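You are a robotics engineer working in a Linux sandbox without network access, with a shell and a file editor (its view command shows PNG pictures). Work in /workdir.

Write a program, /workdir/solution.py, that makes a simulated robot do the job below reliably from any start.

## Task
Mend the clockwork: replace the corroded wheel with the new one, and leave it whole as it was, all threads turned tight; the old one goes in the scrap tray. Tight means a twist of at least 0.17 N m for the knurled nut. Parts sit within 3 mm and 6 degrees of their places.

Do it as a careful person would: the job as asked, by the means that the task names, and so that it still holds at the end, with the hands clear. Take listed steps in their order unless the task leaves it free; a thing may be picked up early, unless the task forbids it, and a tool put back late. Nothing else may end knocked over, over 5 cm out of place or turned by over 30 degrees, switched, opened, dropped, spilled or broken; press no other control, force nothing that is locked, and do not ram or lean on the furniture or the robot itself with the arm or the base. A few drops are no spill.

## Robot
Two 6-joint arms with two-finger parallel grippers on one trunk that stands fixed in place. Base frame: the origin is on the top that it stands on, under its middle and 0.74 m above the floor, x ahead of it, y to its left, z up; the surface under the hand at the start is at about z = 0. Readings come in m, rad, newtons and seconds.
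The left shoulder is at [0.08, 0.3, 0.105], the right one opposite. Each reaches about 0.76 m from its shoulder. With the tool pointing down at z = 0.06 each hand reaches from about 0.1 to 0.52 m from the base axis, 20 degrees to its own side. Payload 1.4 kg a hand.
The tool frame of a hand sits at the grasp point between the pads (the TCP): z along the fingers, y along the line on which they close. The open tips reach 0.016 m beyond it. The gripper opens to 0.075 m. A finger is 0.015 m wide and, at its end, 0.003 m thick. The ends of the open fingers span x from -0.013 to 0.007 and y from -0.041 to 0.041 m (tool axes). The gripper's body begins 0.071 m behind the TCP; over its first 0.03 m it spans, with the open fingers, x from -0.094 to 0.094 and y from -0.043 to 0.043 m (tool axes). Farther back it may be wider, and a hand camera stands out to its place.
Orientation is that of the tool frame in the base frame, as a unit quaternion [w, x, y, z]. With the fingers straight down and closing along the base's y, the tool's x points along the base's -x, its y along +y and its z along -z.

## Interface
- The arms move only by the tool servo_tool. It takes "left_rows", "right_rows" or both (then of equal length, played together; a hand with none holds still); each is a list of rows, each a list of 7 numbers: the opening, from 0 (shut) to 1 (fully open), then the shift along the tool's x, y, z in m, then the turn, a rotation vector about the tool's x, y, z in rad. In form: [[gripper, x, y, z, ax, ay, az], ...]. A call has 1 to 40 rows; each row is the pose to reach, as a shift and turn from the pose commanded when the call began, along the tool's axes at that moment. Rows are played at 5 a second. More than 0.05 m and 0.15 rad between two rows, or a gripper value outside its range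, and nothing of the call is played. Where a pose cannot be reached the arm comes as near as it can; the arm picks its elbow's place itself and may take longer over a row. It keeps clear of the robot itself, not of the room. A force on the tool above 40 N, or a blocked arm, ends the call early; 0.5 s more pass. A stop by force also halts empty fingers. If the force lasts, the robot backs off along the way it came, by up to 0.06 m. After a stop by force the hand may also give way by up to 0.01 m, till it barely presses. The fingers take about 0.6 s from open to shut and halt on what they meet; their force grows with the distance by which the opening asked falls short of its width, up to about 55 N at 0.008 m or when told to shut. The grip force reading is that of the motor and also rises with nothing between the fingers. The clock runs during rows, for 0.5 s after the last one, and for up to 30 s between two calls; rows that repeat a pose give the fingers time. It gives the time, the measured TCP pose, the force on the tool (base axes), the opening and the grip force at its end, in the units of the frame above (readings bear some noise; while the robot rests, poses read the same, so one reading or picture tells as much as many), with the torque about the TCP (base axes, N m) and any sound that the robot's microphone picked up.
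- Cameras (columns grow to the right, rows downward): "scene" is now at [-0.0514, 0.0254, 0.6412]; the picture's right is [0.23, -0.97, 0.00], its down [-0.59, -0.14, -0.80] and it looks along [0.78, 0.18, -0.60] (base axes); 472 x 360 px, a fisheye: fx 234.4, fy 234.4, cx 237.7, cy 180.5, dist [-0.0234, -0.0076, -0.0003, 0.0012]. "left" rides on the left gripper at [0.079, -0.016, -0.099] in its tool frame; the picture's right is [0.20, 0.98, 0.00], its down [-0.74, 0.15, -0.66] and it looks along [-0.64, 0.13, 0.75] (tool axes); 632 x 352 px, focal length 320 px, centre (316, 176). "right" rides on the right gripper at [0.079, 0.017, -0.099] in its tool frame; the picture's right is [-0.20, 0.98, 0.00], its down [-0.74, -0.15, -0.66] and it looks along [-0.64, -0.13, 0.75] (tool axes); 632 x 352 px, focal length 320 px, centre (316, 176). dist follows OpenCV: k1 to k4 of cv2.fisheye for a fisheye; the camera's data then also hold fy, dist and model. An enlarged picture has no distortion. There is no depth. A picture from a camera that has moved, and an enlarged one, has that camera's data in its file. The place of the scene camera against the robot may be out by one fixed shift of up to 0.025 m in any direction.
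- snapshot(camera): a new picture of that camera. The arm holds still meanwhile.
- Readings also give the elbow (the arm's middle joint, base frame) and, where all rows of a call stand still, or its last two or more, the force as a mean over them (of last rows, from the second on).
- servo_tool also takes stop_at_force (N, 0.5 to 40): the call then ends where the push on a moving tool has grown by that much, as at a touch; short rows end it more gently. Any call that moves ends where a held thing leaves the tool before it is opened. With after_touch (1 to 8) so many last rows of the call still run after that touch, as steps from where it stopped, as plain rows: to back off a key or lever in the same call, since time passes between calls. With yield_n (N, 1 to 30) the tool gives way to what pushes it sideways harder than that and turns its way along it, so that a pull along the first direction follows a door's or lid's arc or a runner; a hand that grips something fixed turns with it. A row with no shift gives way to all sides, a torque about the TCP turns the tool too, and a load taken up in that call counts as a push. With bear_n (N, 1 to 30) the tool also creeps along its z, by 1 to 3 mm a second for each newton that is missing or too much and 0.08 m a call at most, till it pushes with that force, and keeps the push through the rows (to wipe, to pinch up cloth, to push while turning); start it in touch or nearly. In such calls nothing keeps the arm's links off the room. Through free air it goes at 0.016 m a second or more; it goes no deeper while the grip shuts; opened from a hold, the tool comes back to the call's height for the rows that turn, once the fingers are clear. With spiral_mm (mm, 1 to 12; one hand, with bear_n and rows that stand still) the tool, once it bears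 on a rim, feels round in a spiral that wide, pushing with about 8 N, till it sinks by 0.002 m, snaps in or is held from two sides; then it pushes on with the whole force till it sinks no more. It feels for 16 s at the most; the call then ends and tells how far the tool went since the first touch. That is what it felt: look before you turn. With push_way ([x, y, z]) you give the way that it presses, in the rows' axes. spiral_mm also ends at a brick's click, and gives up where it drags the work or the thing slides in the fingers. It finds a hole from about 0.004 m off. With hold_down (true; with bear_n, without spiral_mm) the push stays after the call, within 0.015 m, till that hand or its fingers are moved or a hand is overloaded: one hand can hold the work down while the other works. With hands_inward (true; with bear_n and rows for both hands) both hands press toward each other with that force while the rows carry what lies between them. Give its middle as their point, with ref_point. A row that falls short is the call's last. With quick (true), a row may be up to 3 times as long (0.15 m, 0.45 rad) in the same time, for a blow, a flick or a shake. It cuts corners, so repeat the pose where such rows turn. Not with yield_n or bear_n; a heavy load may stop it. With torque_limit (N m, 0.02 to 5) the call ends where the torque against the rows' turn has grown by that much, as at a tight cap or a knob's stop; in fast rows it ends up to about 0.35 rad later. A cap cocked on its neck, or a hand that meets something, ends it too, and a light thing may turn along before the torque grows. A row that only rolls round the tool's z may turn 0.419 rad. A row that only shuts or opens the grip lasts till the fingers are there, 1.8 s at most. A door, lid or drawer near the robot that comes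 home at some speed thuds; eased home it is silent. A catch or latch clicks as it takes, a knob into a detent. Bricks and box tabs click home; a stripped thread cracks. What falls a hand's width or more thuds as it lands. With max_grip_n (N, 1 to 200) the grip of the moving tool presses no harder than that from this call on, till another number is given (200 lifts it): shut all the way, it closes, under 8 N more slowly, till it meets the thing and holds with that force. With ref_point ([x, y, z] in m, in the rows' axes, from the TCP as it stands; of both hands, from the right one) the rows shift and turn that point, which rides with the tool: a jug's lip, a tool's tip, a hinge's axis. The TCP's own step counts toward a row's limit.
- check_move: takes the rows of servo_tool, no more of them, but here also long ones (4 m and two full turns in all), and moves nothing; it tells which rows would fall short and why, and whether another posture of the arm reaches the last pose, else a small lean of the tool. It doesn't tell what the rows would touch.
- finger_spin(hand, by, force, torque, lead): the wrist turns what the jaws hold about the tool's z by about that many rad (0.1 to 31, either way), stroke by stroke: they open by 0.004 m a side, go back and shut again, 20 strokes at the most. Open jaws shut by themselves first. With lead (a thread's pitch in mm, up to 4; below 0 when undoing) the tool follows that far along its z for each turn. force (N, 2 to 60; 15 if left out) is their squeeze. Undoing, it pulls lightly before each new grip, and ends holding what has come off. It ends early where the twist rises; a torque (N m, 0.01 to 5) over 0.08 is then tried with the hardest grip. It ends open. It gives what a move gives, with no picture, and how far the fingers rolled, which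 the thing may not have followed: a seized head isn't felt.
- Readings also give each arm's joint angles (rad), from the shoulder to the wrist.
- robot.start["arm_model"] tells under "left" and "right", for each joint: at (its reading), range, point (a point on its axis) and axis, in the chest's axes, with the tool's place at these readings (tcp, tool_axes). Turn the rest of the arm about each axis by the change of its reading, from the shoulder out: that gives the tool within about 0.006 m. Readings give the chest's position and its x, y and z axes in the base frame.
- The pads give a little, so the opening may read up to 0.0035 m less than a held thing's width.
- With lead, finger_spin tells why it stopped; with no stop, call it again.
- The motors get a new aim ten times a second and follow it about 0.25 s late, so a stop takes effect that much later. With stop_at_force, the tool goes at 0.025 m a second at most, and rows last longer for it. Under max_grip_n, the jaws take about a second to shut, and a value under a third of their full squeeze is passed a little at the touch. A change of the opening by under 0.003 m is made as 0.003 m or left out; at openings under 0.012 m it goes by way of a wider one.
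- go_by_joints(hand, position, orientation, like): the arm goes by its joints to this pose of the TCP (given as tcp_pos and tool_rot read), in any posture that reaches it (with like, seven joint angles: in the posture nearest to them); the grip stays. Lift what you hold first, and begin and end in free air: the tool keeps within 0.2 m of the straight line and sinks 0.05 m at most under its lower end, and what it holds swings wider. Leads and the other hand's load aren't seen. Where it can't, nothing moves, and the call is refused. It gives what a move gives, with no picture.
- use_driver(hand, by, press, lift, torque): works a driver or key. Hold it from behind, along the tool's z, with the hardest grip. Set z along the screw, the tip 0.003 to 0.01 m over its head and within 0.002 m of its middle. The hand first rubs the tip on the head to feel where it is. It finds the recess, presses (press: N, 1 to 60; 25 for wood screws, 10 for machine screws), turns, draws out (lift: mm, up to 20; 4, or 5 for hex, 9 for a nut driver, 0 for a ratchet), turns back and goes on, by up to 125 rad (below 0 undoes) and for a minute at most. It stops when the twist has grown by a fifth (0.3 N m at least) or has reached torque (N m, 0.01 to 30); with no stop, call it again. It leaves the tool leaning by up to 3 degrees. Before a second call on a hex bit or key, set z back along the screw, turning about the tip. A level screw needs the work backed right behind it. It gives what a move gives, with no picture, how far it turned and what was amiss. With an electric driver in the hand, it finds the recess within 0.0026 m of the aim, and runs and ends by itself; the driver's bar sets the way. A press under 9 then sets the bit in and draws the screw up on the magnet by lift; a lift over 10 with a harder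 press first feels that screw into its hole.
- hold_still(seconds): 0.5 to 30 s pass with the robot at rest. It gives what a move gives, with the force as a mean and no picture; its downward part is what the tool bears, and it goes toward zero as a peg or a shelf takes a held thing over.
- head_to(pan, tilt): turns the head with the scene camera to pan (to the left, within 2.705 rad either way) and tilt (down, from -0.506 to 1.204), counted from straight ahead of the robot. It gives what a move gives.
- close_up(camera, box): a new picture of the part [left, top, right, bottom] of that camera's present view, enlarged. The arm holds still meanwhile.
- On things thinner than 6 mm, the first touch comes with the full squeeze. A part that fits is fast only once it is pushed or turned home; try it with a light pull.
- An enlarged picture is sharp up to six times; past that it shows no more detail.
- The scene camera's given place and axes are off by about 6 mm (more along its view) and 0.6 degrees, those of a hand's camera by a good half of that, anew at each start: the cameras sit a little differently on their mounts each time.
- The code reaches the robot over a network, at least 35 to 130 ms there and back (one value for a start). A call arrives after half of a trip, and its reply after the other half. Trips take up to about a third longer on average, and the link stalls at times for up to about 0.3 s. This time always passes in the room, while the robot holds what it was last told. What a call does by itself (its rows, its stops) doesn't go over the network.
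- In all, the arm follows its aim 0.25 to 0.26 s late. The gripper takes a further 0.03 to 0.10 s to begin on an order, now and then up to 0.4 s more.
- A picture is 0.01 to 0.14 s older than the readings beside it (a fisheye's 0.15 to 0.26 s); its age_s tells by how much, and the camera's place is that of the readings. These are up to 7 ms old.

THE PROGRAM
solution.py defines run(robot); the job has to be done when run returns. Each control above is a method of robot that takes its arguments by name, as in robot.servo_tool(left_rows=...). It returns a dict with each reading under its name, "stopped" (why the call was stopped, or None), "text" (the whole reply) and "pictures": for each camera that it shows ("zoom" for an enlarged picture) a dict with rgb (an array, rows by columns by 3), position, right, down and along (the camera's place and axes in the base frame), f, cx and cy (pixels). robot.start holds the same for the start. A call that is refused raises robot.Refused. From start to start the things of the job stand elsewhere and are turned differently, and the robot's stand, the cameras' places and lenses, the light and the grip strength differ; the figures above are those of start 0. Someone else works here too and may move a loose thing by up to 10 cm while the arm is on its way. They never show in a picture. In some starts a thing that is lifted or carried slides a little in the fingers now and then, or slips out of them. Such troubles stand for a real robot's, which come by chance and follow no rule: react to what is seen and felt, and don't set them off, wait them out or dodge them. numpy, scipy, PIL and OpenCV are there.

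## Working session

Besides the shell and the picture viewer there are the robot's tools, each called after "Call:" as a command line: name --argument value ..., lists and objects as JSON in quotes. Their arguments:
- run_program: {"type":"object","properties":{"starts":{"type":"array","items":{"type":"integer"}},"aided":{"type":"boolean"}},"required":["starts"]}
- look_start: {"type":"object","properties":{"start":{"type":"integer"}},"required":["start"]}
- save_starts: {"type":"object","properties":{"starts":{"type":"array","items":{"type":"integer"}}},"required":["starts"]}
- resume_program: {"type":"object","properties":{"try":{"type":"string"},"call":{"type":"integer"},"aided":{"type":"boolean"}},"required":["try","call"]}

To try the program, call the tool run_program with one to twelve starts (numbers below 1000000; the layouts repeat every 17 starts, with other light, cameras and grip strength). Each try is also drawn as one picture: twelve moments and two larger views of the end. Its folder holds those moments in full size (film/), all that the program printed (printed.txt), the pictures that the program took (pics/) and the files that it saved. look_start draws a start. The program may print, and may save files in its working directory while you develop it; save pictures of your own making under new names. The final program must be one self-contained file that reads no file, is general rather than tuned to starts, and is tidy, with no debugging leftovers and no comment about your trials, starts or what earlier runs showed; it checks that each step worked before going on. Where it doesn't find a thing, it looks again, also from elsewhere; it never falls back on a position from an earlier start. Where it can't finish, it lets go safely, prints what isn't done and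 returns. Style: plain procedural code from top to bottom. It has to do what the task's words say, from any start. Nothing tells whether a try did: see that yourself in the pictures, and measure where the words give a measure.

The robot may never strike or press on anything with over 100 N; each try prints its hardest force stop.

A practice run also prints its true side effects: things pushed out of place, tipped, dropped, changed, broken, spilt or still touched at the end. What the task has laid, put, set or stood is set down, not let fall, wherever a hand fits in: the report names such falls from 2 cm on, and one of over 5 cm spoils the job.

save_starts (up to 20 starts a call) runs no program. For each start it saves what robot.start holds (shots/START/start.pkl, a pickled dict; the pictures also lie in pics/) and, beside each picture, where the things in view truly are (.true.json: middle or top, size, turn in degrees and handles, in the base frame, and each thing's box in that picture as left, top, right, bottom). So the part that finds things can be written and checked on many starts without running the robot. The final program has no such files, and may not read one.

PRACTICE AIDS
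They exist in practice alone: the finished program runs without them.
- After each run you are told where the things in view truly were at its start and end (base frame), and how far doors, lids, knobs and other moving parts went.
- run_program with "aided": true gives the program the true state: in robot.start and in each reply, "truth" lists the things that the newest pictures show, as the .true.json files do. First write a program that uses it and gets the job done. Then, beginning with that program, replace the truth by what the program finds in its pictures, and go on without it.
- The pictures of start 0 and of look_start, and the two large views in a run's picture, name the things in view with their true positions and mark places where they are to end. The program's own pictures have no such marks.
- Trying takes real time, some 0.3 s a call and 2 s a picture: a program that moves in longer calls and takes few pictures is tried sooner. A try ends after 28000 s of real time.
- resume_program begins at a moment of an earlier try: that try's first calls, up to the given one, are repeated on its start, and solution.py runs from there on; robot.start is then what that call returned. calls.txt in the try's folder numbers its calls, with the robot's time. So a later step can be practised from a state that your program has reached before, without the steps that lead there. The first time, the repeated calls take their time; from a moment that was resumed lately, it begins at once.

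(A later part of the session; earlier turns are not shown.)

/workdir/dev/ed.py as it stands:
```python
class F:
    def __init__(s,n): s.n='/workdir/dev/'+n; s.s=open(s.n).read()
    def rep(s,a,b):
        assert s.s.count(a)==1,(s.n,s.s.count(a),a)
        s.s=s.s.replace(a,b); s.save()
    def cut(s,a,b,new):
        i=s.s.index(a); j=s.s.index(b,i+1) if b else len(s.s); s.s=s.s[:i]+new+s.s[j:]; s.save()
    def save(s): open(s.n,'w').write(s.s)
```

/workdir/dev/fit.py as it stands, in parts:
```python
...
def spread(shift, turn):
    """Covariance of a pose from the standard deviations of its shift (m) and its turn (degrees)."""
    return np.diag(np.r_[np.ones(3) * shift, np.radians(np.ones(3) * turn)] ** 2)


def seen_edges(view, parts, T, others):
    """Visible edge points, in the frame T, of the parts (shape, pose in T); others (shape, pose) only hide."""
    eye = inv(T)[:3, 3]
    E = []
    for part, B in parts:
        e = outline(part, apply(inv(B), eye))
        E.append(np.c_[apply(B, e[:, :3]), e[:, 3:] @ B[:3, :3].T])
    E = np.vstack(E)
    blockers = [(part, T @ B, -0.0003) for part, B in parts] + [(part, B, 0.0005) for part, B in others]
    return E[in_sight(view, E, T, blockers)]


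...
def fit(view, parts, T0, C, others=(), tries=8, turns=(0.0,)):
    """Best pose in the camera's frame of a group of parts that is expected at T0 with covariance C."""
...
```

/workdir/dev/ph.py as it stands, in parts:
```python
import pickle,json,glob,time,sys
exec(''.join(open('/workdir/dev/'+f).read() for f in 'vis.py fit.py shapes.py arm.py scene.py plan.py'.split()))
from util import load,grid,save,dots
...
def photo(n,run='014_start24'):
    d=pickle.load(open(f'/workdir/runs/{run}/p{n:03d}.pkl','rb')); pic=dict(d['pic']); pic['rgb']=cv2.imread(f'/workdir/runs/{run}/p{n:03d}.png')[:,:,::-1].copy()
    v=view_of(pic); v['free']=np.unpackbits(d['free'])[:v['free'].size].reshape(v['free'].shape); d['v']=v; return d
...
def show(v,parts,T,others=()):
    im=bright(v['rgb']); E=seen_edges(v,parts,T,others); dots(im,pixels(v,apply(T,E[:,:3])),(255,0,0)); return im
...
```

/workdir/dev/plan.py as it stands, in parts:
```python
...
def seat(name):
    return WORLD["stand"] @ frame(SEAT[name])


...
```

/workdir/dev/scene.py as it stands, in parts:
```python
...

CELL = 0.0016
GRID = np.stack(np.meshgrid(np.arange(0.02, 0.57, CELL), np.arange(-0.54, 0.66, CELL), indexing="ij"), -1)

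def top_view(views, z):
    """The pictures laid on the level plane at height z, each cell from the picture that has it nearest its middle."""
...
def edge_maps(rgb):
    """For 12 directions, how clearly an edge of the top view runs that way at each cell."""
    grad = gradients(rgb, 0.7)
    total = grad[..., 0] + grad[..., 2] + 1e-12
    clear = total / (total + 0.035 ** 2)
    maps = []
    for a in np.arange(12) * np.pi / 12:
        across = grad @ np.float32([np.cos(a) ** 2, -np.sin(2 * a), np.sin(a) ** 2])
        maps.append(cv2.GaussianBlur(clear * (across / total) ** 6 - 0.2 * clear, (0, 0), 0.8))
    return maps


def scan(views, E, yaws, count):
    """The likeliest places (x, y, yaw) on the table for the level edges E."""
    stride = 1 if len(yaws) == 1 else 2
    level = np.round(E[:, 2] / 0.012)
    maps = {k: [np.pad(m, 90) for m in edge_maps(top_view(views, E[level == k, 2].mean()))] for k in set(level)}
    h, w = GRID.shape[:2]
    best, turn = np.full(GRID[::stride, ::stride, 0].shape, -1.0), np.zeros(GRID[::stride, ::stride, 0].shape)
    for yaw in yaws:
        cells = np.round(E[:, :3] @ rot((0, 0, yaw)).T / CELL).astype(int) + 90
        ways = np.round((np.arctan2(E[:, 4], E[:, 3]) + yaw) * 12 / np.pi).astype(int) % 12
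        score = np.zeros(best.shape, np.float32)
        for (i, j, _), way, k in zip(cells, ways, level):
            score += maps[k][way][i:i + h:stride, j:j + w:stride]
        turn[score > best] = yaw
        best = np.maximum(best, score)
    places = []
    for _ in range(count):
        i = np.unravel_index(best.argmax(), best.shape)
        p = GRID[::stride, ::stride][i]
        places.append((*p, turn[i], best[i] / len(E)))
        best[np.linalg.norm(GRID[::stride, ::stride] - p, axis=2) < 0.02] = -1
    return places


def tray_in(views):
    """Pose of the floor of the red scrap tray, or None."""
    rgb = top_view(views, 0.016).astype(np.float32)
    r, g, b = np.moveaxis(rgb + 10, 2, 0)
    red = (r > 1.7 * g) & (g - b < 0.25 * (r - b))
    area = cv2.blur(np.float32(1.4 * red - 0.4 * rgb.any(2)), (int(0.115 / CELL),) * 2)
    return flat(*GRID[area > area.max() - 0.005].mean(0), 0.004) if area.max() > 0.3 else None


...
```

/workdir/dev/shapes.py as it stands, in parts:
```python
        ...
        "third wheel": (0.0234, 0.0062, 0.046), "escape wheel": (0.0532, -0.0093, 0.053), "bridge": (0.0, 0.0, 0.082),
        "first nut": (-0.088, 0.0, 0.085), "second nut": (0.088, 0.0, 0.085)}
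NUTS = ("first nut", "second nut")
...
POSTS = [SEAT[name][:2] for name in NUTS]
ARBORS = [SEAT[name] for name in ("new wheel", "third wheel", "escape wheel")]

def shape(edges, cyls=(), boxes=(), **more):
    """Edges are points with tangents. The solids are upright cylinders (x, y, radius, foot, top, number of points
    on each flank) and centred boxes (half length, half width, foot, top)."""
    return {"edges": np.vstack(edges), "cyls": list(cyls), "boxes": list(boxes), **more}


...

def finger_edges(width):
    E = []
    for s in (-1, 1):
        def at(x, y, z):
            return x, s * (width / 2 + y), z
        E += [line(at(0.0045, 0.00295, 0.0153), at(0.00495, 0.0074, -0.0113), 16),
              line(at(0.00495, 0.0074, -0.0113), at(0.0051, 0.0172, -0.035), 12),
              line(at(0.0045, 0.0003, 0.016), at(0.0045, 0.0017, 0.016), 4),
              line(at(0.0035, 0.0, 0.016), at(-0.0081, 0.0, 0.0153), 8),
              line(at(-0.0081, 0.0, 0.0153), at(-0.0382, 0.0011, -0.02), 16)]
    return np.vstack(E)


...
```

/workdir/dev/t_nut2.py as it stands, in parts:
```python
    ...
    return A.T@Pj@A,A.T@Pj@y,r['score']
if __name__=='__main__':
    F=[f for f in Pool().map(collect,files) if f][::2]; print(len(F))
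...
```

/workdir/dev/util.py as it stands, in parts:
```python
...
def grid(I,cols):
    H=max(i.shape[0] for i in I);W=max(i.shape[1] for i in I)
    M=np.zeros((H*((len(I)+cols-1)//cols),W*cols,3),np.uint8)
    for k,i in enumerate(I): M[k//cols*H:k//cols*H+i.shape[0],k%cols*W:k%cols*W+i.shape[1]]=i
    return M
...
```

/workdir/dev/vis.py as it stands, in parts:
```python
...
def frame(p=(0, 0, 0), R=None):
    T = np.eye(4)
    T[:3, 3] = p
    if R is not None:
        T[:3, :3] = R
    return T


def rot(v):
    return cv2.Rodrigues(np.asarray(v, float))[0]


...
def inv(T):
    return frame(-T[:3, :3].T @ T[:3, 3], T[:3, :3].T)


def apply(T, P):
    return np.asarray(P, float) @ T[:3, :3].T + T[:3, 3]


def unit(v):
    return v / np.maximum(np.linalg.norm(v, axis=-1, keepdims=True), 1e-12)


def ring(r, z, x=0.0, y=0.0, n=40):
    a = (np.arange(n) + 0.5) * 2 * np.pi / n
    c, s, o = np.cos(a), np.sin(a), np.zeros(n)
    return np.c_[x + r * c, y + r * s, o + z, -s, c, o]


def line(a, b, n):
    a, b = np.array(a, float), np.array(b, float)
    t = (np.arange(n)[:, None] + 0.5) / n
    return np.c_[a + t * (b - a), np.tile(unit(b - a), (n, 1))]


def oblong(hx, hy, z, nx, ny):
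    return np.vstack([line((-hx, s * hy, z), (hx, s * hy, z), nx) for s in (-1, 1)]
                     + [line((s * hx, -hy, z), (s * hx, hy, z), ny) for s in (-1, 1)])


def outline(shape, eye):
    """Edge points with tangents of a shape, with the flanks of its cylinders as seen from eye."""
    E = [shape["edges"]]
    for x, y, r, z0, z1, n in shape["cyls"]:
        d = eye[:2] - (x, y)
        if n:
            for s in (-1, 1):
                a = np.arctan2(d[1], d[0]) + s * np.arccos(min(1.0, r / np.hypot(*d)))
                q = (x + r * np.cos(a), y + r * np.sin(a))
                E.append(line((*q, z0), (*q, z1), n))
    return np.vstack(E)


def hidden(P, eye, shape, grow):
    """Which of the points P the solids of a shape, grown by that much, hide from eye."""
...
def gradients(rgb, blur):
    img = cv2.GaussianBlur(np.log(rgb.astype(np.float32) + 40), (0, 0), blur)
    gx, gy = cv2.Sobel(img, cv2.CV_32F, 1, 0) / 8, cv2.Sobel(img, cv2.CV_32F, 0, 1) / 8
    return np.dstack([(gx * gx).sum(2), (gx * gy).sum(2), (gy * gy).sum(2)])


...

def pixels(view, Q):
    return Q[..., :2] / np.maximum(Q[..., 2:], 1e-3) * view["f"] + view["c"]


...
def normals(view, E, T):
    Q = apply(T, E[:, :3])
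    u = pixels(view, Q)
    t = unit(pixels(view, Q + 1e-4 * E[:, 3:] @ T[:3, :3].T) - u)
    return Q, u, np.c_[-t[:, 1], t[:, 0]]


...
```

Call:
run_program --starts '[34,36,39,40,47,37]'

```text
start 34: the program ran to its end; ended at 240 s after 166 calls; force stops 0; side effects: movement worn was dropped, not set down; movement center was dropped, not set down; movement dial was dropped, not set down; movement third was dropped, not set down; picture: runs/021_start34/film.png
truly, at the start (base frame, m): movement stand middle [0.226, 0.327, 0.048], turned -100.0 degrees; third wheel middle [0.227, 0.302, 0.059], turned -100.0 degrees; escape wheel middle [0.207, 0.276, 0.066], turned -100.0 degrees; new wheel middle [0.214, 0.09, 0.013], turned -42.0 degrees; dial bridge middle [0.226, 0.327, 0.09], turned -100.0 degrees; knurled nut middle [0.21, 0.24, 0.091], turned -100.0 degrees; corroded wheel middle [0.215, 0.338, 0.052], turned -100.0 degrees; movement scrap top [0.395, 0.48, 0.004], turned -90.0 degrees; card carrier middle [0.39, -0.31, 0.029], turned 0.0 degrees; lens board middle [0.3, -0.31, 0.037], turned 0.0 degrees; scrap tray middle [0.395, 0.48, 0.011], turned -90.0 degrees; eye hood middle [0.199, -0.31, 0.031], turned 0.0 degrees; leaflet middle [0.553, 0.096, 0.133], turned -96.0 degrees; slide rail middle [0.43, -0.595, 0.011], turned -90.0 degrees; peg board middle [0.23, 0.01, 0.012], turned -112.0 degrees; leaflet middle [0.604, -0.585, 0.133], turned -90.0 degrees
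truly, at the end (base frame, m): movement stand middle [0.226, 0.326, 0.048], turned -100.0 degrees; spring barrel middle [0.245, 0.364, 0.043], turned -100.0 degrees; third wheel middle [0.339, 0.323, 0.014], turned -85.0 degrees; escape wheel middle [0.181, 0.061, 0.025], turned 151.0 degrees; dial bridge middle [0.294, 0.162, 0.008], turned -95.0 degrees; knurled nut middle [0.32, 0.592, 0.007], turned 23.0 degrees; knurled nut middle [0.344, 0.408, 0.013], turned -89.0 degrees; corroded wheel middle [0.283, 0.453, 0.017], turned -114.0 degrees; movement scrap top [0.395, 0.481, 0.004], turned -90.0 degrees; dividing fin middle [0.19, -0.45, 0.03], turned -90.0 degrees; eye hood middle [0.199, -0.31, 0.031], turned 0.0 degrees; lens board middle [0.3, -0.31, 0.037], turned 0.0 degrees; scrap tray middle [0.395, 0.481, 0.011], turned -90.0 degrees; card carrier middle [0.39, -0.31, 0.029], turned 0.0 degrees; dinner candle middle [0.4, 0.65, 0.038], turned -90.0 degrees; slide rail middle [0.43, -0.595, 0.011], turned -90.0 degrees

start 36: the program ran to its end; ended at 256 s after 179 calls; force stops 0; side effects: movement worn was dropped, not set down; picture: runs/021_start36/film.png
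truly, at the start (base frame, m): movement stand middle [0.387, 0.112, 0.048], turned -46.0 degrees; spring barrel middle [0.368, 0.149, 0.043], turned -46.0 degrees; third wheel middle [0.407, 0.099, 0.059], turned -46.0 degrees; escape wheel middle [0.417, 0.067, 0.066], turned -46.0 degrees; new wheel middle [0.081, -0.16, 0.013], turned -22.0 degrees; dial bridge middle [0.387, 0.112, 0.09], turned -46.0 degrees; knurled nut middle [0.326, 0.176, 0.091], turned -46.0 degrees; knurled nut middle [0.447, 0.048, 0.091], turned -46.0 degrees; corroded wheel middle [0.372, 0.11, 0.052], turned -46.0 degrees; movement scrap top [0.445, 0.43, 0.004], turned -90.0 degrees; lens board middle [0.35, -0.36, 0.037], turned 0.0 degrees; card carrier middle [0.44, -0.36, 0.029], turned 0.0 degrees; scrap tray middle [0.445, 0.43, 0.011], turned -90.0 degrees; eye hood middle [0.249, -0.36, 0.031], turned 0.0 degrees; leaflet middle [0.658, 0.199, 0.133], turned -93.0 degrees; peg board middle [0.209, -0.105, 0.012], turned -78.0 degrees
truly, at the end (base frame, m): movement stand middle [0.387, 0.112, 0.048], turned -46.0 degrees; spring barrel middle [0.368, 0.149, 0.043], turned -46.0 degrees; third wheel middle [0.208, -0.027, 0.013], turned -153.0 degrees; escape wheel middle [0.278, 0.307, 0.013], turned 49.0 degrees; new wheel middle [0.4, 0.075, 0.056], turned -57.0 degrees; dial bridge middle [0.362, 0.32, 0.022], turned -132.0 degrees; knurled nut middle [0.365, -0.022, 0.007], turned -169.0 degrees; knurled nut middle [0.524, 0.074, 0.007], turned -132.0 degrees; corroded wheel middle [0.43, -0.089, 0.013], turned 149.0 degrees; movement scrap top [0.445, 0.43, 0.004], turned -90.0 degrees; dividing fin middle [0.24, -0.5, 0.03], turned -90.0 degrees; eye hood middle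 [0.249, -0.36, 0.031], turned 0.0 degrees; short candle cup middle [0.34, 0.615, 0.018], turned -90.0 degrees; lens board middle [0.35, -0.36, 0.037], turned 0.0 degrees; scrap tray middle [0.445, 0.43, 0.011], turned -90.0 degrees; dinner candle middle [0.45, 0.6, 0.038], turned -90.0 degrees
second nut the arm fell short
escape wheel it found no way there; nothing moved

start 39: the program ran to its end; ended at 249 s after 174 calls; force stops 0; side effects: movement worn was dropped, not set down; picture: runs/021_start39/film.png
truly, at the start (base frame, m): movement stand middle [0.275, 0.239, 0.048], turned -112.0 degrees; spring barrel middle [0.301, 0.271, 0.043], turned -112.0 degrees; third wheel middle [0.272, 0.214, 0.059], turned -112.0 degrees; escape wheel middle [0.247, 0.193, 0.066], turned -112.0 degrees; new wheel middle [0.168, 0.002, 0.013], turned -52.0 degrees; dial bridge middle [0.275, 0.239, 0.09], turned -112.0 degrees; knurled nut middle [0.308, 0.32, 0.091], turned -112.0 degrees; knurled nut middle [0.242, 0.157, 0.091], turned -112.0 degrees; corroded wheel middle [0.267, 0.251, 0.052], turned -112.0 degrees; movement scrap top [0.445, 0.53, 0.004], turned -90.0 degrees; lens board middle [0.35, -0.26, 0.037], turned 0.0 degrees; card carrier middle [0.44, -0.26, 0.029], turned 0.0 degrees; eye hood middle [0.249, -0.26, 0.031], turned 0.0 degrees; dividing fin middle [0.24, -0.4, 0.03], turned -90.0 degrees; scrap tray middle [0.445, 0.53, 0.011], turned -90.0 degrees; leaflet middle [0.643, 0.158, 0.133], turned -88.0 degrees
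truly, at the end (base frame, m): movement stand middle [0.275, 0.239, 0.048], turned -112.0 degrees; spring barrel middle [0.301, 0.271, 0.043], turned -112.0 degrees; third wheel middle [0.411, 0.258, 0.013], turned -50.0 degrees; escape wheel middle [0.253, 0.002, 0.025], turned 139.0 degrees; new wheel middle [0.522, -0.061, 0.013], turned 178.0 degrees; dial bridge middle [0.479, 0.255, 0.008], turned -122.0 degrees; knurled nut middle [0.266, 0.546, 0.007], turned -31.0 degrees; knurled nut middle [0.363, 0.087, 0.007], turned 131.0 degrees; corroded wheel middle [0.333, 0.085, 0.014], turned -156.0 degrees; movement scrap top [0.445, 0.53, 0.004], turned -90.0 degrees; dividing fin middle [0.24, -0.4, 0.03], turned -90.0 degrees; eye hood middle [0.249, -0.26, 0.031], turned 0.0 degrees; lens board middle [0.35, -0.26, 0.037], turned 0.0 degrees; scrap tray middle [0.445, 0.53, 0.011], turned -90.0 degrees; slide rail middle [0.48, -0.545, 0.011], turned -90.0 degrees; card carrier middle [0.44, -0.26, 0.029], turned 0.0 degrees
old wheel it found no way there; nothing moved

start 40: the program ran to its end; ended at 266 s after 180 calls; force stops 0; side effects: movement worn was dropped, not set down; picture: runs/021_start40/film.png
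truly, at the start (base frame, m): movement stand middle [0.3, -0.017, 0.048], turned -82.0 degrees; spring barrel middle [0.307, 0.025, 0.043], turned -82.0 degrees; escape wheel middle [0.298, -0.071, 0.066], turned -82.0 degrees; new wheel middle [0.176, -0.239, 0.014], turned 113.0 degrees; dial bridge middle [0.3, -0.017, 0.09], turned -82.0 degrees; knurled nut middle [0.288, 0.071, 0.091], turned -82.0 degrees; knurled nut middle [0.312, -0.104, 0.091], turned -82.0 degrees; corroded wheel middle [0.287, -0.009, 0.052], turned -82.0 degrees; movement scrap top [0.445, 0.28, 0.004], turned -90.0 degrees; scrap tray middle [0.445, 0.28, 0.011], turned -90.0 degrees; peg board middle [0.291, -0.27, 0.012], turned -116.0 degrees; dinner candle middle [0.45, 0.45, 0.038], turned -90.0 degrees; short candle cup middle [0.34, 0.465, 0.018], turned -90.0 degrees; dinner candle middle [0.45, 0.51, 0.038], turned -90.0 degrees; lens board middle [0.35, -0.51, 0.037], turned 0.0 degrees; card carrier middle [0.44, -0.51, 0.029], turned 0.0 degrees
truly, at the end (base frame, m): movement stand middle [0.3, -0.017, 0.048], turned -82.0 degrees; spring barrel middle [0.306, 0.024, 0.043], turned -82.0 degrees; third wheel middle [0.215, 0.128, 0.013], turned -2.0 degrees; escape wheel middle [0.191, 0.035, 0.014], turned 58.0 degrees; new wheel middle [0.295, -0.156, 0.016], turned 160.0 degrees; dial bridge middle [0.274, 0.127, 0.013], turned -46.0 degrees; knurled nut middle [0.388, -0.228, 0.007], turned 23.0 degrees; corroded wheel middle [0.195, -0.067, 0.013], turned -157.0 degrees; movement scrap top [0.445, 0.28, 0.004], turned -90.0 degrees; eye hood middle [0.249, -0.51, 0.031], turned 0.0 degrees; drip pan middle [0.24, 0.461, 0.005], turned -90.0 degrees; drip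 pan middle [0.24, 0.543, 0.005], turned -90.0 degrees; dividing fin middle [0.24, -0.65, 0.03], turned -90.0 degrees; lens board middle [0.35, -0.51, 0.037], turned 0.0 degrees; short candle cup middle [0.34, 0.465, 0.018], turned -90.0 degrees; short candle cup middle [0.34, 0.54, 0.018], turned -90.0 degrees

start 47: the program ran to its end; ended at 245 s after 162 calls; force stops 0; side effects: none; picture: runs/021_start47/film.png
truly, at the start (base frame, m): movement stand middle [0.414, 0.149, 0.048], turned -88.0 degrees; spring barrel middle [0.425, 0.189, 0.043], turned -88.0 degrees; third wheel middle [0.421, 0.126, 0.059], turned -88.0 degrees; escape wheel middle [0.406, 0.095, 0.066], turned -88.0 degrees; new wheel middle [0.225, 0.278, 0.013], turned -77.0 degrees; dial bridge middle [0.414, 0.149, 0.09], turned -88.0 degrees; knurled nut middle [0.411, 0.237, 0.091], turned -88.0 degrees; knurled nut middle [0.416, 0.061, 0.091], turned -88.0 degrees; corroded wheel middle [0.401, 0.158, 0.052], turned -88.0 degrees; movement scrap top [0.445, 0.53, 0.004], turned -90.0 degrees; lens board middle [0.35, -0.26, 0.037], turned 0.0 degrees; card carrier middle [0.44, -0.26, 0.029], turned 0.0 degrees; eye hood middle [0.249, -0.26, 0.031], turned 0.0 degrees; dividing fin middle [0.24, -0.4, 0.03], turned -90.0 degrees; leaflet middle [0.639, 0.34, 0.133], turned -90.0 degrees; scrap tray middle [0.445, 0.53, 0.011], turned -90.0 degrees
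truly, at the end (base frame, m): movement stand middle [0.414, 0.149, 0.048], turned -88.0 degrees; spring barrel middle [0.425, 0.19, 0.043], turned -88.0 degrees; third wheel middle [0.228, 0.281, 0.038], turned -58.0 degrees; escape wheel middle [0.486, 0.272, 0.014], turned 98.0 degrees; new wheel middle [0.225, 0.278, 0.013], turned -77.0 degrees; dial bridge middle [0.315, 0.125, 0.008], turned -106.0 degrees; knurled nut middle [0.504, -0.104, 0.007], turned -165.0 degrees; knurled nut middle [0.085, 0.044, 0.007], turned -57.0 degrees; corroded wheel middle [0.427, 0.222, 0.071], turned -81.0 degrees; movement scrap top [0.445, 0.53, 0.004], turned -90.0 degrees; dividing fin middle [0.24, -0.4, 0.03], turned -90.0 degrees; eye hood middle [0.249, -0.26, 0.031], turned 0.0 degrees; lens board middle [0.35, -0.26, 0.037], turned 0.0 degrees; scrap tray middle [0.445, 0.53, 0.011], turned -90.0 degrees; slide rail middle [0.48, -0.545, 0.011], turned -90.0 degrees; card carrier middle [0.44, -0.26, 0.029], turned 0.0 degrees
second nut the arm fell short
new wheel it is not where it was

start 37: the program ran to its end; ended at 246 s after 174 calls; force stops 0; side effects: movement worn was dropped, not set down; picture: runs/021_start37/film.png
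truly, at the start (base frame, m): movement stand middle [0.265, -0.02, 0.048], turned -122.0 degrees; spring barrel middle [0.297, 0.007, 0.043], turned -122.0 degrees; third wheel middle [0.258, -0.043, 0.059], turned -122.0 degrees; escape wheel middle [0.229, -0.06, 0.066], turned -122.0 degrees; new wheel middle [0.346, -0.207, 0.013], turned 60.0 degrees; dial bridge middle [0.265, -0.02, 0.09], turned -122.0 degrees; knurled nut middle [0.312, 0.054, 0.091], turned -122.0 degrees; knurled nut middle [0.218, -0.094, 0.091], turned -122.0 degrees; corroded wheel middle [0.26, -0.006, 0.052], turned -122.0 degrees; movement scrap top [0.395, 0.23, 0.004], turned -90.0 degrees; scrap tray middle [0.395, 0.23, 0.011], turned -90.0 degrees; dinner candle middle [0.4, 0.4, 0.038], turned -90.0 degrees; peg board middle [0.28, -0.325, 0.012], turned -90.0 degrees; dinner candle middle [0.4, 0.46, 0.038], turned -90.0 degrees; candle holder block middle [0.4, 0.46, 0.011], turned -90.0 degrees; dinner candle middle [0.4, 0.52, 0.038], turned -90.0 degrees
truly, at the end (base frame, m): movement stand middle [0.265, -0.02, 0.048], turned -122.0 degrees; spring barrel middle [0.297, 0.007, 0.043], turned -122.0 degrees; third wheel middle [0.379, 0.064, 0.016], turned -138.0 degrees; escape wheel middle [0.428, -0.401, 0.013], turned 150.0 degrees; new wheel middle [0.342, -0.13, 0.013], turned 20.0 degrees; dial bridge middle [0.387, -0.185, 0.014], turned -109.0 degrees; knurled nut middle [0.224, 0.234, 0.007], turned -160.0 degrees; knurled nut middle [0.293, -0.061, 0.034], turned 97.0 degrees; corroded wheel middle [0.254, -0.172, 0.017], turned -108.0 degrees; movement scrap top [0.395, 0.23, 0.004], turned -90.0 degrees; drip pan middle [0.19, 0.493, 0.005], turned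 -90.0 degrees; eye hood middle [0.199, -0.56, 0.031], turned 0.0 degrees; drip pan middle [0.19, 0.411, 0.005], turned -90.0 degrees; short candle cup middle [0.29, 0.49, 0.018], turned -90.0 degrees; short candle cup middle [0.29, 0.415, 0.018], turned -90.0 degrees; tall candle cup middle [0.29, 0.565, 0.023], turned -90.0 degrees
```

```bash
cd /workdir/dev; cat > t_top.py <<'E'
from ph import *
I=[]
for s in (34,36,39,40,47,37):
    V=[]
    for f in sorted(glob.glob(f'/workdir/runs/021_start{s}/p0*.pkl')):
        d=photo(int(f[-7:-4]),f'021_start{s}'); d['v']['pose']=d['camera']; V.append(d['v'])
    im=top_view(V,0.012)[::-1,::-1]; cols=np.where(im.any(2).any(0))[0]; c=int(cols.mean()); a=min(max(c-290,0),170)
    im=im[:,a:a+580].copy(); cv2.putText(im,str(s),(3,14),0,.5,(255,255,0),1); I.append(cv2.resize(im,None,fx=1.5,fy=1.5,interpolation=cv2.INTER_CUBIC))
save('m',grid(I,2))
E
python3 t_top.py
```

```text
(no output)
```

View /workdir/pics/m.png

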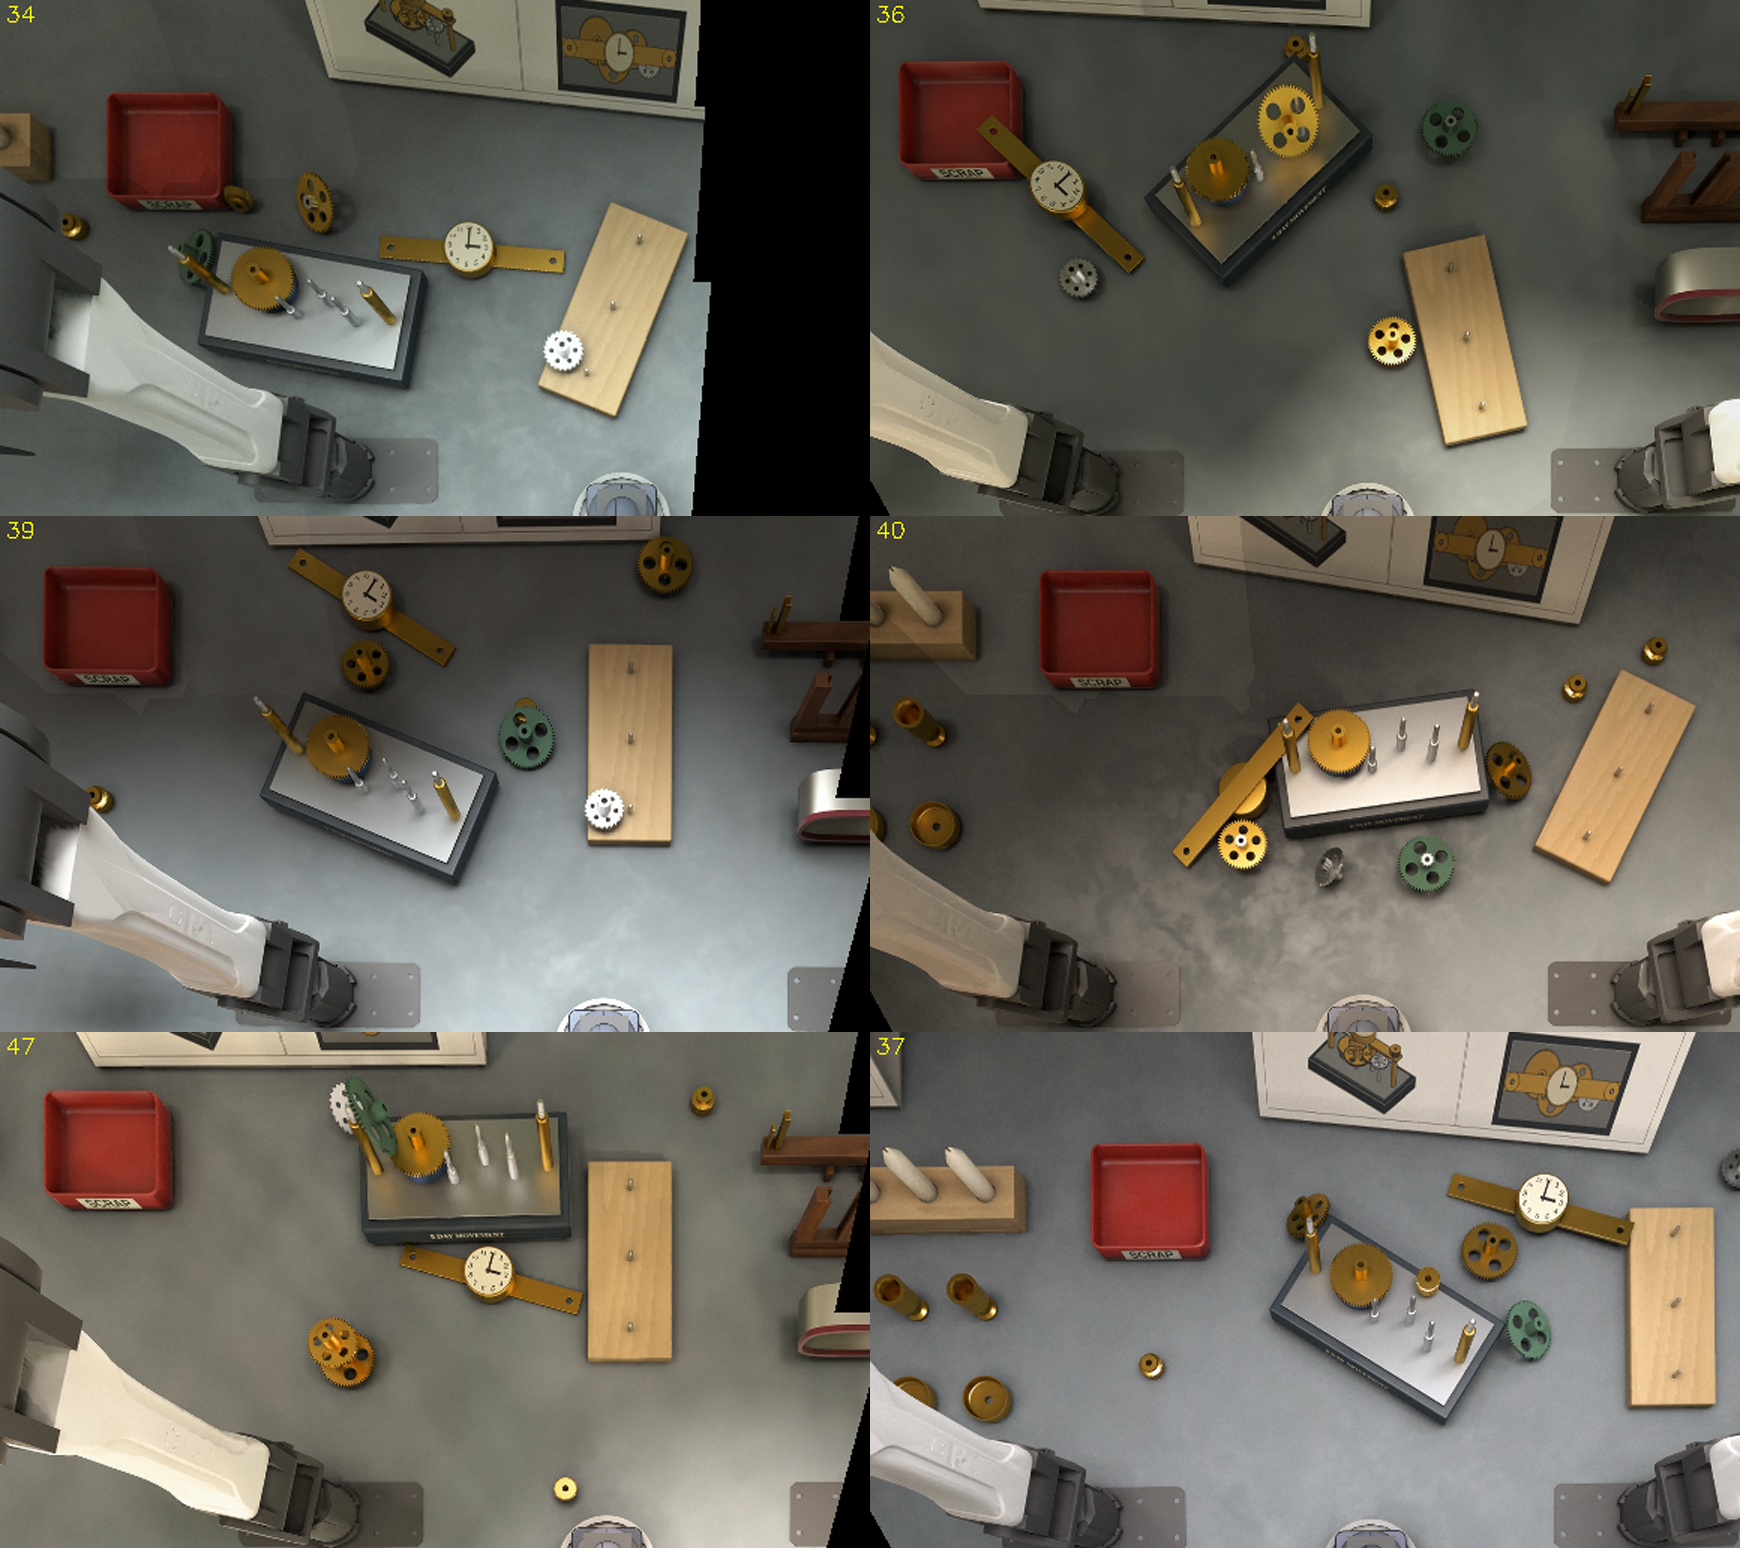

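```bash
cd /workdir/dev
python3 - <<'E'
from ed import F
f=F('vis.py')
f.rep('''    E = [shape["edges"]]
''','''    E = [shape["edges"] if eye[2] > 0.01 else shape["under"]]
''')
f.rep('''def outline(shape, eye):''','''def zigzag(r0, r1, z, count):
    a = np.arange(2 * count + 1) * np.pi / count
    r = np.resize((r0, r1), len(a))
    corners = np.c_[r * np.cos(a), r * np.sin(a), np.full(len(a), z)]
    return np.vstack([line(p, q, 2) for p, q in zip(corners, corners[1:])])


def outline(shape, eye):''')
f.rep('''def unit(v):
    return v / np.maximum(np.linalg.norm(v, axis=-1, keepdims=True), 1e-12)
''','''def unit(v):
    return v / np.maximum(np.linalg.norm(v, axis=-1, keepdims=True), 1e-12)


def tipping(a, b):
    """The least rotation that takes the direction a to the direction b."""
    return rot(unit(np.cross(a, b)) * np.arccos(np.clip(np.dot(a, b), -1, 1)))
''')
f=F('shapes.py')
f.cut('def shape(','def finger_edges','''def shape(edges, cyls=(), boxes=(), under=None, **more):
    """Edges are points with tangents, as seen from above and from under it. The solids are upright cylinders (x, y,
    radius, foot, top, number of points on each flank) and centred boxes (half length, half width, foot, top)."""
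    return {"edges": np.vstack(edges), "under": np.vstack(under or edges), "cyls": list(cyls), "boxes": list(boxes), **more}


def disc(r, z, teeth, holes, circle=0.0, hole=0.0, saw=False):
    def at(k, depth):
        return (r - depth) * np.cos(2 * np.pi * k / teeth), (r - depth) * np.sin(2 * np.pi * k / teeth), z
    edges = [ring(hole, z, circle * np.cos(a), circle * np.sin(a), int(8 + 2400 * hole))
             for a in np.linspace(0, 2 * np.pi, holes, endpoint=False)]
    for k in range(teeth):
        edges += ([line(at(k + 0.2, 0), at(k + 1, 0.0021), 3)] if saw else
                  [line(at(k + 0.15, 0), at(k + 0.45, 0), 1), line(at(k + 0.6, 0.0021), at(k + 1, 0.0021), 1)])
    return edges


def wheel(r, teeth, holes, *more):
    hub = [ring(0.007, 0.025, n=24), ring(0.0028, 0.025, n=12)]
    pinion = [ring(0.0062, 0, n=20), ring(0.0027, 0, n=12)]
    cyls = [(0, 0, r - 0.0012, 0.008, 0.011, 0), (0, 0, 0.007, 0.011, 0.025, 6), (0, 0, 0.006, 0, 0.008, 0)]
    return shape(hub + disc(r, 0.011, teeth, holes, *more), cyls, under=pinion + disc(r, 0.008, teeth, holes, *more),
                 plain=shape([hub[0][::2], ring(r - 0.001, 0.011)], cyls, under=[pinion[0][::2], ring(r - 0.001, 0.008)]),
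                 radius=r, width=0.014, pads=(0.0195, 0.0002), pin=0.022,
                 turns=np.arange(0, 2 * np.pi / np.gcd(teeth, holes), 0.13))


def nut():
    top, foot = [ring(0.00335, 0.013, n=20), ring(0.0112, 0.013, n=44)], [ring(0.00335, 0, n=20), ring(0.0083, 0, n=36)]
    knurl = [zigzag(0.01253, 0.01203, z, 32) for z in (0.0045, 0.0124)]
    rims = [ring(0.0122, z, n=24) for z in (0.0045, 0.0124)]
    cyls = [(0, 0, 0.012, 0.0045, 0.0124, 0), (0, 0, 0.0112, 0.0124, 0.013, 0), (0, 0, 0.0083, 0, 0.0045, 0)]
    return shape(top + knurl, cyls, under=foot + knurl,
                 plain=shape(rims + [top[0][::2]], [(*cyls[0][:5], 3)] + cyls[1:], under=rims + [e[::2] for e in foot]),
                 radius=0.0125, width=0.025, pads=(0.0095, 0.0045), pin=0.0113, turns=np.arange(4) * np.pi / 64)


def bridge():
    face, back = [ring(0.0252, 0.016, n=60)], [ring(0.0262, 0.003, n=60)]
    hands = ([line((s * 0.001, 0.002, 0.0165), (s * 0.001, 0.018, 0.0165), 8) for s in (-1, 1)]
             + [line((0.002, s * 0.0013, 0.0165), (0.0125, s * 0.0013, 0.0165), 6) for s in (-1, 1)])
    bar = [[oblong(0.0999, 0.0119, z, 50, 8)] + [ring(0.0036, z, x, y, 12) for x, y in POSTS] for z in (0.0028, 0.0)]
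    solids = [(0, 0, 0.027, 0.003, 0.0145, 4)], [(0.0999, 0.0119, 0, 0.0028)]
    rims = [ring(0.0268, z, n=32) for z in (0.003, 0.0148)]
    return shape(face + hands + bar[0], *solids, under=back + rims[1:] + bar[1],
                 plain=shape(rims, solids[0]),
                 radius=0.027, width=0.054, pads=(0.0125, 0.0055), pin=0.0143, turns=np.arange(0, 2 * np.pi, 0.13))


# Of a part that is handled: plain is its rough outline, the same however it is turned about its axis; width is its
# width between the pads; pads tells how high up they take it from above and from below; pin is how far its pin
# rises above its seat.
SHAPE = {
    "stand": shape([oblong(0.0999, 0.0499, 0.0267, 60, 30), oblong(0.1101, 0.0598, 0.0215, 30, 16)]
                   + [ring(0.002, 0.0963, x, y, 10) for x, y in POSTS]
                   + [ring(0.0015, z + 0.022, x, y, 8) for x, y, z in ARBORS],
                   [(x, y, 0.0057, 0.027, 0.082, 16) for x, y in POSTS] + [(x, y, 0.003, 0.082, 0.0955, 0) for x, y in POSTS]
                   + [(x, y, 0.0025, z, z + 0.021, 5) for x, y, z in ARBORS]
                   + [(x, y, 0.0046, 0.027, z, 4) for x, y, z in ARBORS]),
    "tray": {"radius": 0.08}, "bridge": bridge(), "first nut": nut(), "second nut": nut(), "barrel": wheel(0.032, 64, 0),
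    "old wheel": wheel(0.03, 56, 4, 0.017, 0.0068), "new wheel": wheel(0.03, 56, 4, 0.017, 0.0068),
    "third wheel": wheel(0.026, 48, 5, 0.015, 0.0049), "escape wheel": wheel(0.021, 24, 6, 0.0125, 0.0022, True)}
MIDDLE = frame((0, 0, 0.009))


''')
f=F('scene.py')
f.cut('def scan(','def tray_in','''def match(maps, cells, stride):
    """At each place of the padded maps, the sum of their values at these offsets from it."""
    h, w = np.array(maps[0].shape) - 2 * PAD
    score = np.zeros(maps[0][:h:stride, :w:stride].shape, np.float32)
    for m, (i, j) in zip(maps, np.round(cells).astype(int) + PAD):
        score += m[i:i + h:stride, j:j + w:stride]
    return score


def peaks(scores, count, apart):
    """Row, column and number of the highest values in a series of score maps, that many cells apart."""
    best, which = -np.inf, 0
    for k, score in enumerate(scores):
        which, best = np.where(score > best, k, which), np.maximum(best, score)
    found = []
    for _ in range(count):
        i, j = np.unravel_index(best.argmax(), best.shape)
        found.append((i, j, which[i, j]))
        cv2.circle(best, (int(j), int(i)), apart, -1, -1)
    return found


def way_of(rows, columns):
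    return np.round(np.arctan2(columns, rows) * 12 / np.pi).astype(int) % 12


def scan(views, E, yaws, count):
    """The likeliest places (x, y, yaw) on the table for the level edges E."""
    stride = 1 if len(yaws) == 1 else 2
    level = np.round(E[:, 2] / 0.012)
    maps = {k: edge_maps(top_view(views, E[level == k, 2].mean())) for k in set(level)}
    turned = [(E[:, :3] @ rot((0, 0, yaw)).T, E[:, 3:] @ rot((0, 0, yaw)).T) for yaw in yaws]
    scores = (match([maps[k][way] for k, way in zip(level, way_of(t[:, 0], t[:, 1]))], p[:, :2] / CELL, stride)
              for p, t in turned)
    return [(*GRID[i * stride, j * stride], yaws[k]) for i, j, k in peaks(scores, count, 12 // stride)]


def spot(view, name, point, sizes, others=()):
    """Search a picture for a part that lies any way up, about as far off as a point in the camera's frame."""
    part, plain = SHAPE[name], [(SHAPE[name]["plain"], np.eye(4))]
    coarse = shrunk_view(view, 24 * point[2] / (view["f"] * part["radius"]))
    rough = shrunk_view(view, 15 * point[2] / (view["f"] * part["radius"]))
    maps, ray, drafts = edge_maps(rough["rgb"]), unit(point), []
    for side in (1, -1):
        guesses = []
        for k in np.arange(0.5, 150):
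            c = 1 - k / 150 * (1.0 if name in NUTS else 0.8)
            axis = -side * tipping((0, 0, 1), ray) @ (np.sqrt(1 - c * c) * np.cos(2.4 * k), np.sqrt(1 - c * c) * np.sin(2.4 * k), c)
            T = frame(point, tipping((0, 0, 1), axis)) @ inv(MIDDLE)
            E = outline(part["plain"], inv(T)[:3, 3])
            _, u, n = normals(rough, E[~hidden(E[:, :3], inv(T)[:3, 3], part["plain"], -0.0004)], T)
            guesses += [(T, size, [maps[way] for way in way_of(n[:, 0], -n[:, 1])], (u - pixels(rough, point))[:, ::-1])
                        for size in sizes]
        for i, j, k in peaks((match(m, u * size, 1) / (len(u) + 10) for _, size, m, u in guesses), 4, 6):
            T, size = guesses[k][:2]
            p = np.r_[((j, i) - rough["c"]) / rough["f"], 1] * point[2] / size
            T = frame(p, tipping(ray, unit(p)) @ T[:3, :3]) @ inv(MIDDLE)
            drafts.append(fit(coarse, plain, T, along_ray(T, 0.04 * p[2], spread(0.001, (6, 6, 0.1))), others))
    found = [fit(view, [(part, np.eye(4))], draft["pose"], along_ray(draft["pose"], 0.015 * point[2], spread(0.0006, 3)),
                 others, 2, part["turns"]) for draft in sorted(drafts, key=lambda draft: -draft["merit"])[:4]]
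    return sorted(found, key=lambda found: -found["merit"])


''')
f.rep('''        maps.append(cv2.GaussianBlur(clear * (across / total) ** 6 - 0.2 * clear, (0, 0), 0.8))
''','''        maps.append(np.pad(cv2.GaussianBlur(clear * (across / total) ** 6 - 0.2 * clear, (0, 0), 0.8), PAD))
''')
f.rep('CELL = 0.0016\n','CELL, PAD = 0.0016, 90\n')
f=F('vis.py')
f.rep('''def pixels(view, Q):''','''def shrunk_view(view, scale):
    size = tuple(np.round(np.array(view["free"].shape[::-1]) * scale).astype(int))
    rgb = cv2.resize(view["rgb"], None, fx=scale, fy=scale, interpolation=cv2.INTER_AREA)
    return {**view, "rgb": rgb, "grad": gradients(rgb, 0.8), "f": view["f"] * scale, "c": (view["c"] + 0.5) * scale - 0.5,
            "free": cv2.resize(view["free"], rgb.shape[1::-1], interpolation=cv2.INTER_NEAREST), "grain": 0.01}


def pixels(view, Q):''')
f.rep('''    size = tuple(np.round(np.array(view["free"].shape[::-1]) * scale).astype(int))
''','')
f=F('fit.py')
f.rep('''def seen_edges(''','''def along_ray(T, shift, C):
    """The covariance C of the pose T in a camera's frame, widened by a shift along the line of sight."""
    ray = np.r_[unit(inv(T)[:3, 3]), 0, 0, 0]
    return C + shift ** 2 * np.outer(ray, ray)


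def seen_edges(''')
E
cat > t_spot.py <<'E'
from ph import *
from multiprocessing import Pool
TR={34:{'third wheel':[(.339,.323,.014)],'escape wheel':[(.181,.061,.025)],'bridge':[(.294,.162,.008)],'first nut':[(.32,.592,.007),(.344,.408,.013)],'old wheel':[(.283,.453,.017)]},
36:{'third wheel':[(.208,-.027,.013)],'escape wheel':[(.278,.307,.013)],'new wheel':[(.4,.075,.056)],'bridge':[(.362,.32,.022)],'first nut':[(.365,-.022,.007),(.524,.074,.007)],'old wheel':[(.43,-.089,.013)]},
39:{'third wheel':[(.411,.258,.013)],'escape wheel':[(.253,.002,.025)],'new wheel':[(.522,-.061,.013)],'bridge':[(.479,.255,.008)],'first nut':[(.266,.546,.007),(.363,.087,.007)],'old wheel':[(.333,.085,.014)]},
40:{'third wheel':[(.215,.128,.013)],'escape wheel':[(.191,.035,.014)],'new wheel':[(.295,-.156,.016)],'bridge':[(.274,.127,.013)],'first nut':[(.388,-.228,.007),(.43,-.31,.007)],'old wheel':[(.195,-.067,.013)]},
47:{'third wheel':[(.228,.281,.038)],'escape wheel':[(.486,.272,.014)],'new wheel':[(.225,.278,.013)],'bridge':[(.315,.125,.008)],'first nut':[(.504,-.104,.007),(.085,.044,.007)],'old wheel':[(.427,.222,.071)]},
37:{'third wheel':[(.379,.064,.016)],'escape wheel':[(.428,-.401,.013)],'new wheel':[(.342,-.13,.013)],'bridge':[(.387,-.185,.014)],'first nut':[(.224,.234,.007),(.293,-.061,.034)],'old wheel':[(.254,-.172,.017)]}}
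def tiles(s):
    return [photo(int(f[-7:-4]),f'021_start{s}') for f in sorted(glob.glob(f'/workdir/runs/021_start{s}/p0*.pkl'))]
SIZES=(0.9,0.97,1.04,1.12)
def one(a):
    s,name,p=a; d=min(tiles(s),key=lambda d:np.linalg.norm(d['point'][:2]-p[:2])); v=d['v']; t=time.time()
    R=spot(v,name,apply(inv(d['camera']),d['point']),SIZES); t=time.time()-t
    P=[d['camera']@r['pose']@MIDDLE for r in R]; e=[np.linalg.norm(q[:3,3]-p) for q in P]
    k=next((i for i in range(len(R)) if e[i]<0.025),0)
    im=show(v,[(SHAPE[name],np.eye(4))],R[k]['pose']); u=pixels(v,apply(inv(d['camera']),p)); h=(40 if 'nut' in name else 85 if name!='bridge' else 150)
    im=cv2.resize(cv2.getRectSubPix(im,(2*h,2*h),tuple(map(float,u))),(230,230),interpolation=cv2.INTER_CUBIC)
    cv2.putText(im,'%d %s %.2f t%d'%(s,name[:6],R[k]['score'],np.degrees(np.arccos(P[k][2,2]))),(2,12),0,.45,(255,255,0),1)
    return '%d %-12s %.1fs '%(s,name,t)+' '.join('%.2f/%dmm/%d°'%(r['score'],x*1e3,np.degrees(np.arccos(q[2,2]))) for r,x,q in zip(R,e,P)),im
if __name__=='__main__':
    A=[(s,n,np.array(p)) for s in TR for n in TR[s] for p in TR[s][n] if len(sys.argv)<2 or sys.argv[1] in n]
    A.sort(key=lambda a:a[1])
    R=Pool().map(one,A)
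    for r in R: print(r[0])
    save('m',grid([r[1] for r in R],8))
E
time OMP_NUM_THREADS=1 python3 t_spot.py
```

```text
34 bridge       2.6s 0.44/64mm/13° 0.39/54mm/173° 0.25/167mm/140° 0.21/160mm/38°
36 bridge       3.0s 0.46/48mm/124° 0.43/39mm/50° 0.19/108mm/33° 0.18/99mm/147°
39 bridge       3.4s 0.47/79mm/45° 0.30/56mm/178° 0.22/56mm/179° 0.20/55mm/6°
40 bridge       3.7s 0.53/117mm/146° 0.24/113mm/31° 0.13/88mm/154° 0.12/77mm/24°
47 bridge       3.1s 0.45/19mm/143° 0.41/4mm/35° 0.16/192mm/37° 0.13/174mm/8°
37 bridge       2.1s 0.47/66mm/11° 0.38/38mm/174° 0.22/77mm/137° 0.22/74mm/43°
34 escape wheel 2.0s 0.62/12mm/48° 0.52/56mm/74° 0.44/9mm/135° 0.23/185mm/27°
36 escape wheel 2.3s 0.82/6mm/0° 0.23/101mm/103° 0.18/121mm/77° 0.18/117mm/109°
39 escape wheel 1.9s 0.40/43mm/39° 0.38/16mm/128° 0.19/98mm/42° 0.16/91mm/92°
40 escape wheel 2.1s 0.29/8mm/108° 0.24/141mm/176° 0.24/113mm/156° 0.22/140mm/55°
47 escape wheel 1.8s 0.90/94mm/43° 0.25/112mm/69° 0.19/102mm/167° 0.19/102mm/102°
37 escape wheel 1.9s 0.26/72mm/170° 0.17/213mm/159° 0.17/211mm/109° 0.15/268mm/165°
34 first nut    4.8s 0.72/203mm/34° 0.59/227mm/143° 0.45/213mm/145° 0.42/210mm/144°
34 first nut    3.5s 0.90/220mm/114° 0.85/223mm/114° 0.62/148mm/50° 0.61/145mm/50°
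36 first nut    2.7s 0.83/115mm/101° 0.82/184mm/78° 0.66/5mm/179° 0.52/17mm/37°
36 first nut    2.6s 0.90/45mm/43° 0.66/190mm/179° 0.55/100mm/49° 0.49/201mm/35°
39 first nut    5.3s 0.77/269mm/79° 0.49/185mm/42° 0.35/286mm/146° 0.28/193mm/138°
39 first nut    3.0s 0.82/90mm/67° 0.81/110mm/67° 0.81/175mm/111° 0.81/177mm/111°
40 first nut    3.3s 0.89/137mm/133° 0.80/169mm/133° 0.66/6mm/178° 0.66/85mm/179°
40 first nut    3.1s 0.89/141mm/133° 0.80/172mm/133° 0.66/98mm/178° 0.66/10mm/179°
47 first nut    4.0s 0.81/199mm/124° 0.75/90mm/97° 0.67/11mm/179° 0.44/7mm/45°
47 first nut    3.0s 0.83/156mm/78° 0.76/186mm/97° 0.75/139mm/79° 0.63/40mm/15°
37 first nut    3.0s 0.78/177mm/65° 0.71/171mm/65° 0.70/13mm/179° 0.58/33mm/31°
37 first nut    2.9s 0.85/116mm/68° 0.83/114mm/68° 0.82/122mm/68° 0.80/111mm/68°
36 new wheel    1.0s 0.39/15mm/21° 0.38/7mm/164° 0.32/77mm/47° 0.18/175mm/103°
39 new wheel    0.9s 0.81/179mm/49° 0.31/61mm/91° 0.28/65mm/83° 0.26/50mm/66°
40 new wheel    1.0s 0.68/133mm/179° 0.32/126mm/12° 0.26/51mm/25° 0.25/50mm/103°
47 new wheel    1.0s 0.31/211mm/108° 0.22/74mm/3° 0.17/56mm/147° 0.17/70mm/104°
37 new wheel    1.0s 0.73/102mm/24° 0.48/105mm/154° 0.33/14mm/6° 0.29/24mm/172°
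34 old wheel    1.3s 0.34/131mm/84° 0.34/116mm/62° 0.27/207mm/61° 0.24/145mm/42°
36 old wheel    1.1s 0.30/24mm/110° 0.30/20mm/68° 0.25/50mm/161° 0.23/124mm/41°
39 old wheel    1.0s 0.30/19mm/157° 0.25/35mm/53° 0.22/32mm/128° 0.18/127mm/154°
40 old wheel    1.1s 0.68/129mm/60° 0.26/68mm/138° 0.21/25mm/52° 0.21/35mm/37°
47 old wheel    1.1s 0.87/62mm/43° 0.31/180mm/102° 0.29/189mm/66° 0.16/75mm/93°
37 old wheel    1.0s 0.73/5mm/24° 0.48/9mm/154° 0.33/85mm/6° 0.29/81mm/172°
34 third wheel  2.0s 0.65/17mm/143° 0.55/16mm/37° 0.26/100mm/105° 0.15/104mm/28°
36 third wheel  1.8s 0.73/4mm/1° 0.55/8mm/177° 0.54/89mm/79° 0.34/250mm/15°
39 third wheel  2.2s 0.65/6mm/0° 0.34/59mm/179° 0.31/63mm/1° 0.25/55mm/172°
40 third wheel  1.8s 0.82/4mm/179° 0.43/36mm/11° 0.42/183mm/67° 0.18/66mm/120°
47 third wheel  2.2s 0.46/7mm/178° 0.46/198mm/65° 0.44/228mm/68° 0.35/7mm/73°
37 third wheel  1.9s 0.90/144mm/49° 0.80/184mm/50° 0.59/14mm/29° 0.30/36mm/93°
real	1m1.371s
user	1m49.953s
sys	0m2.967s
```

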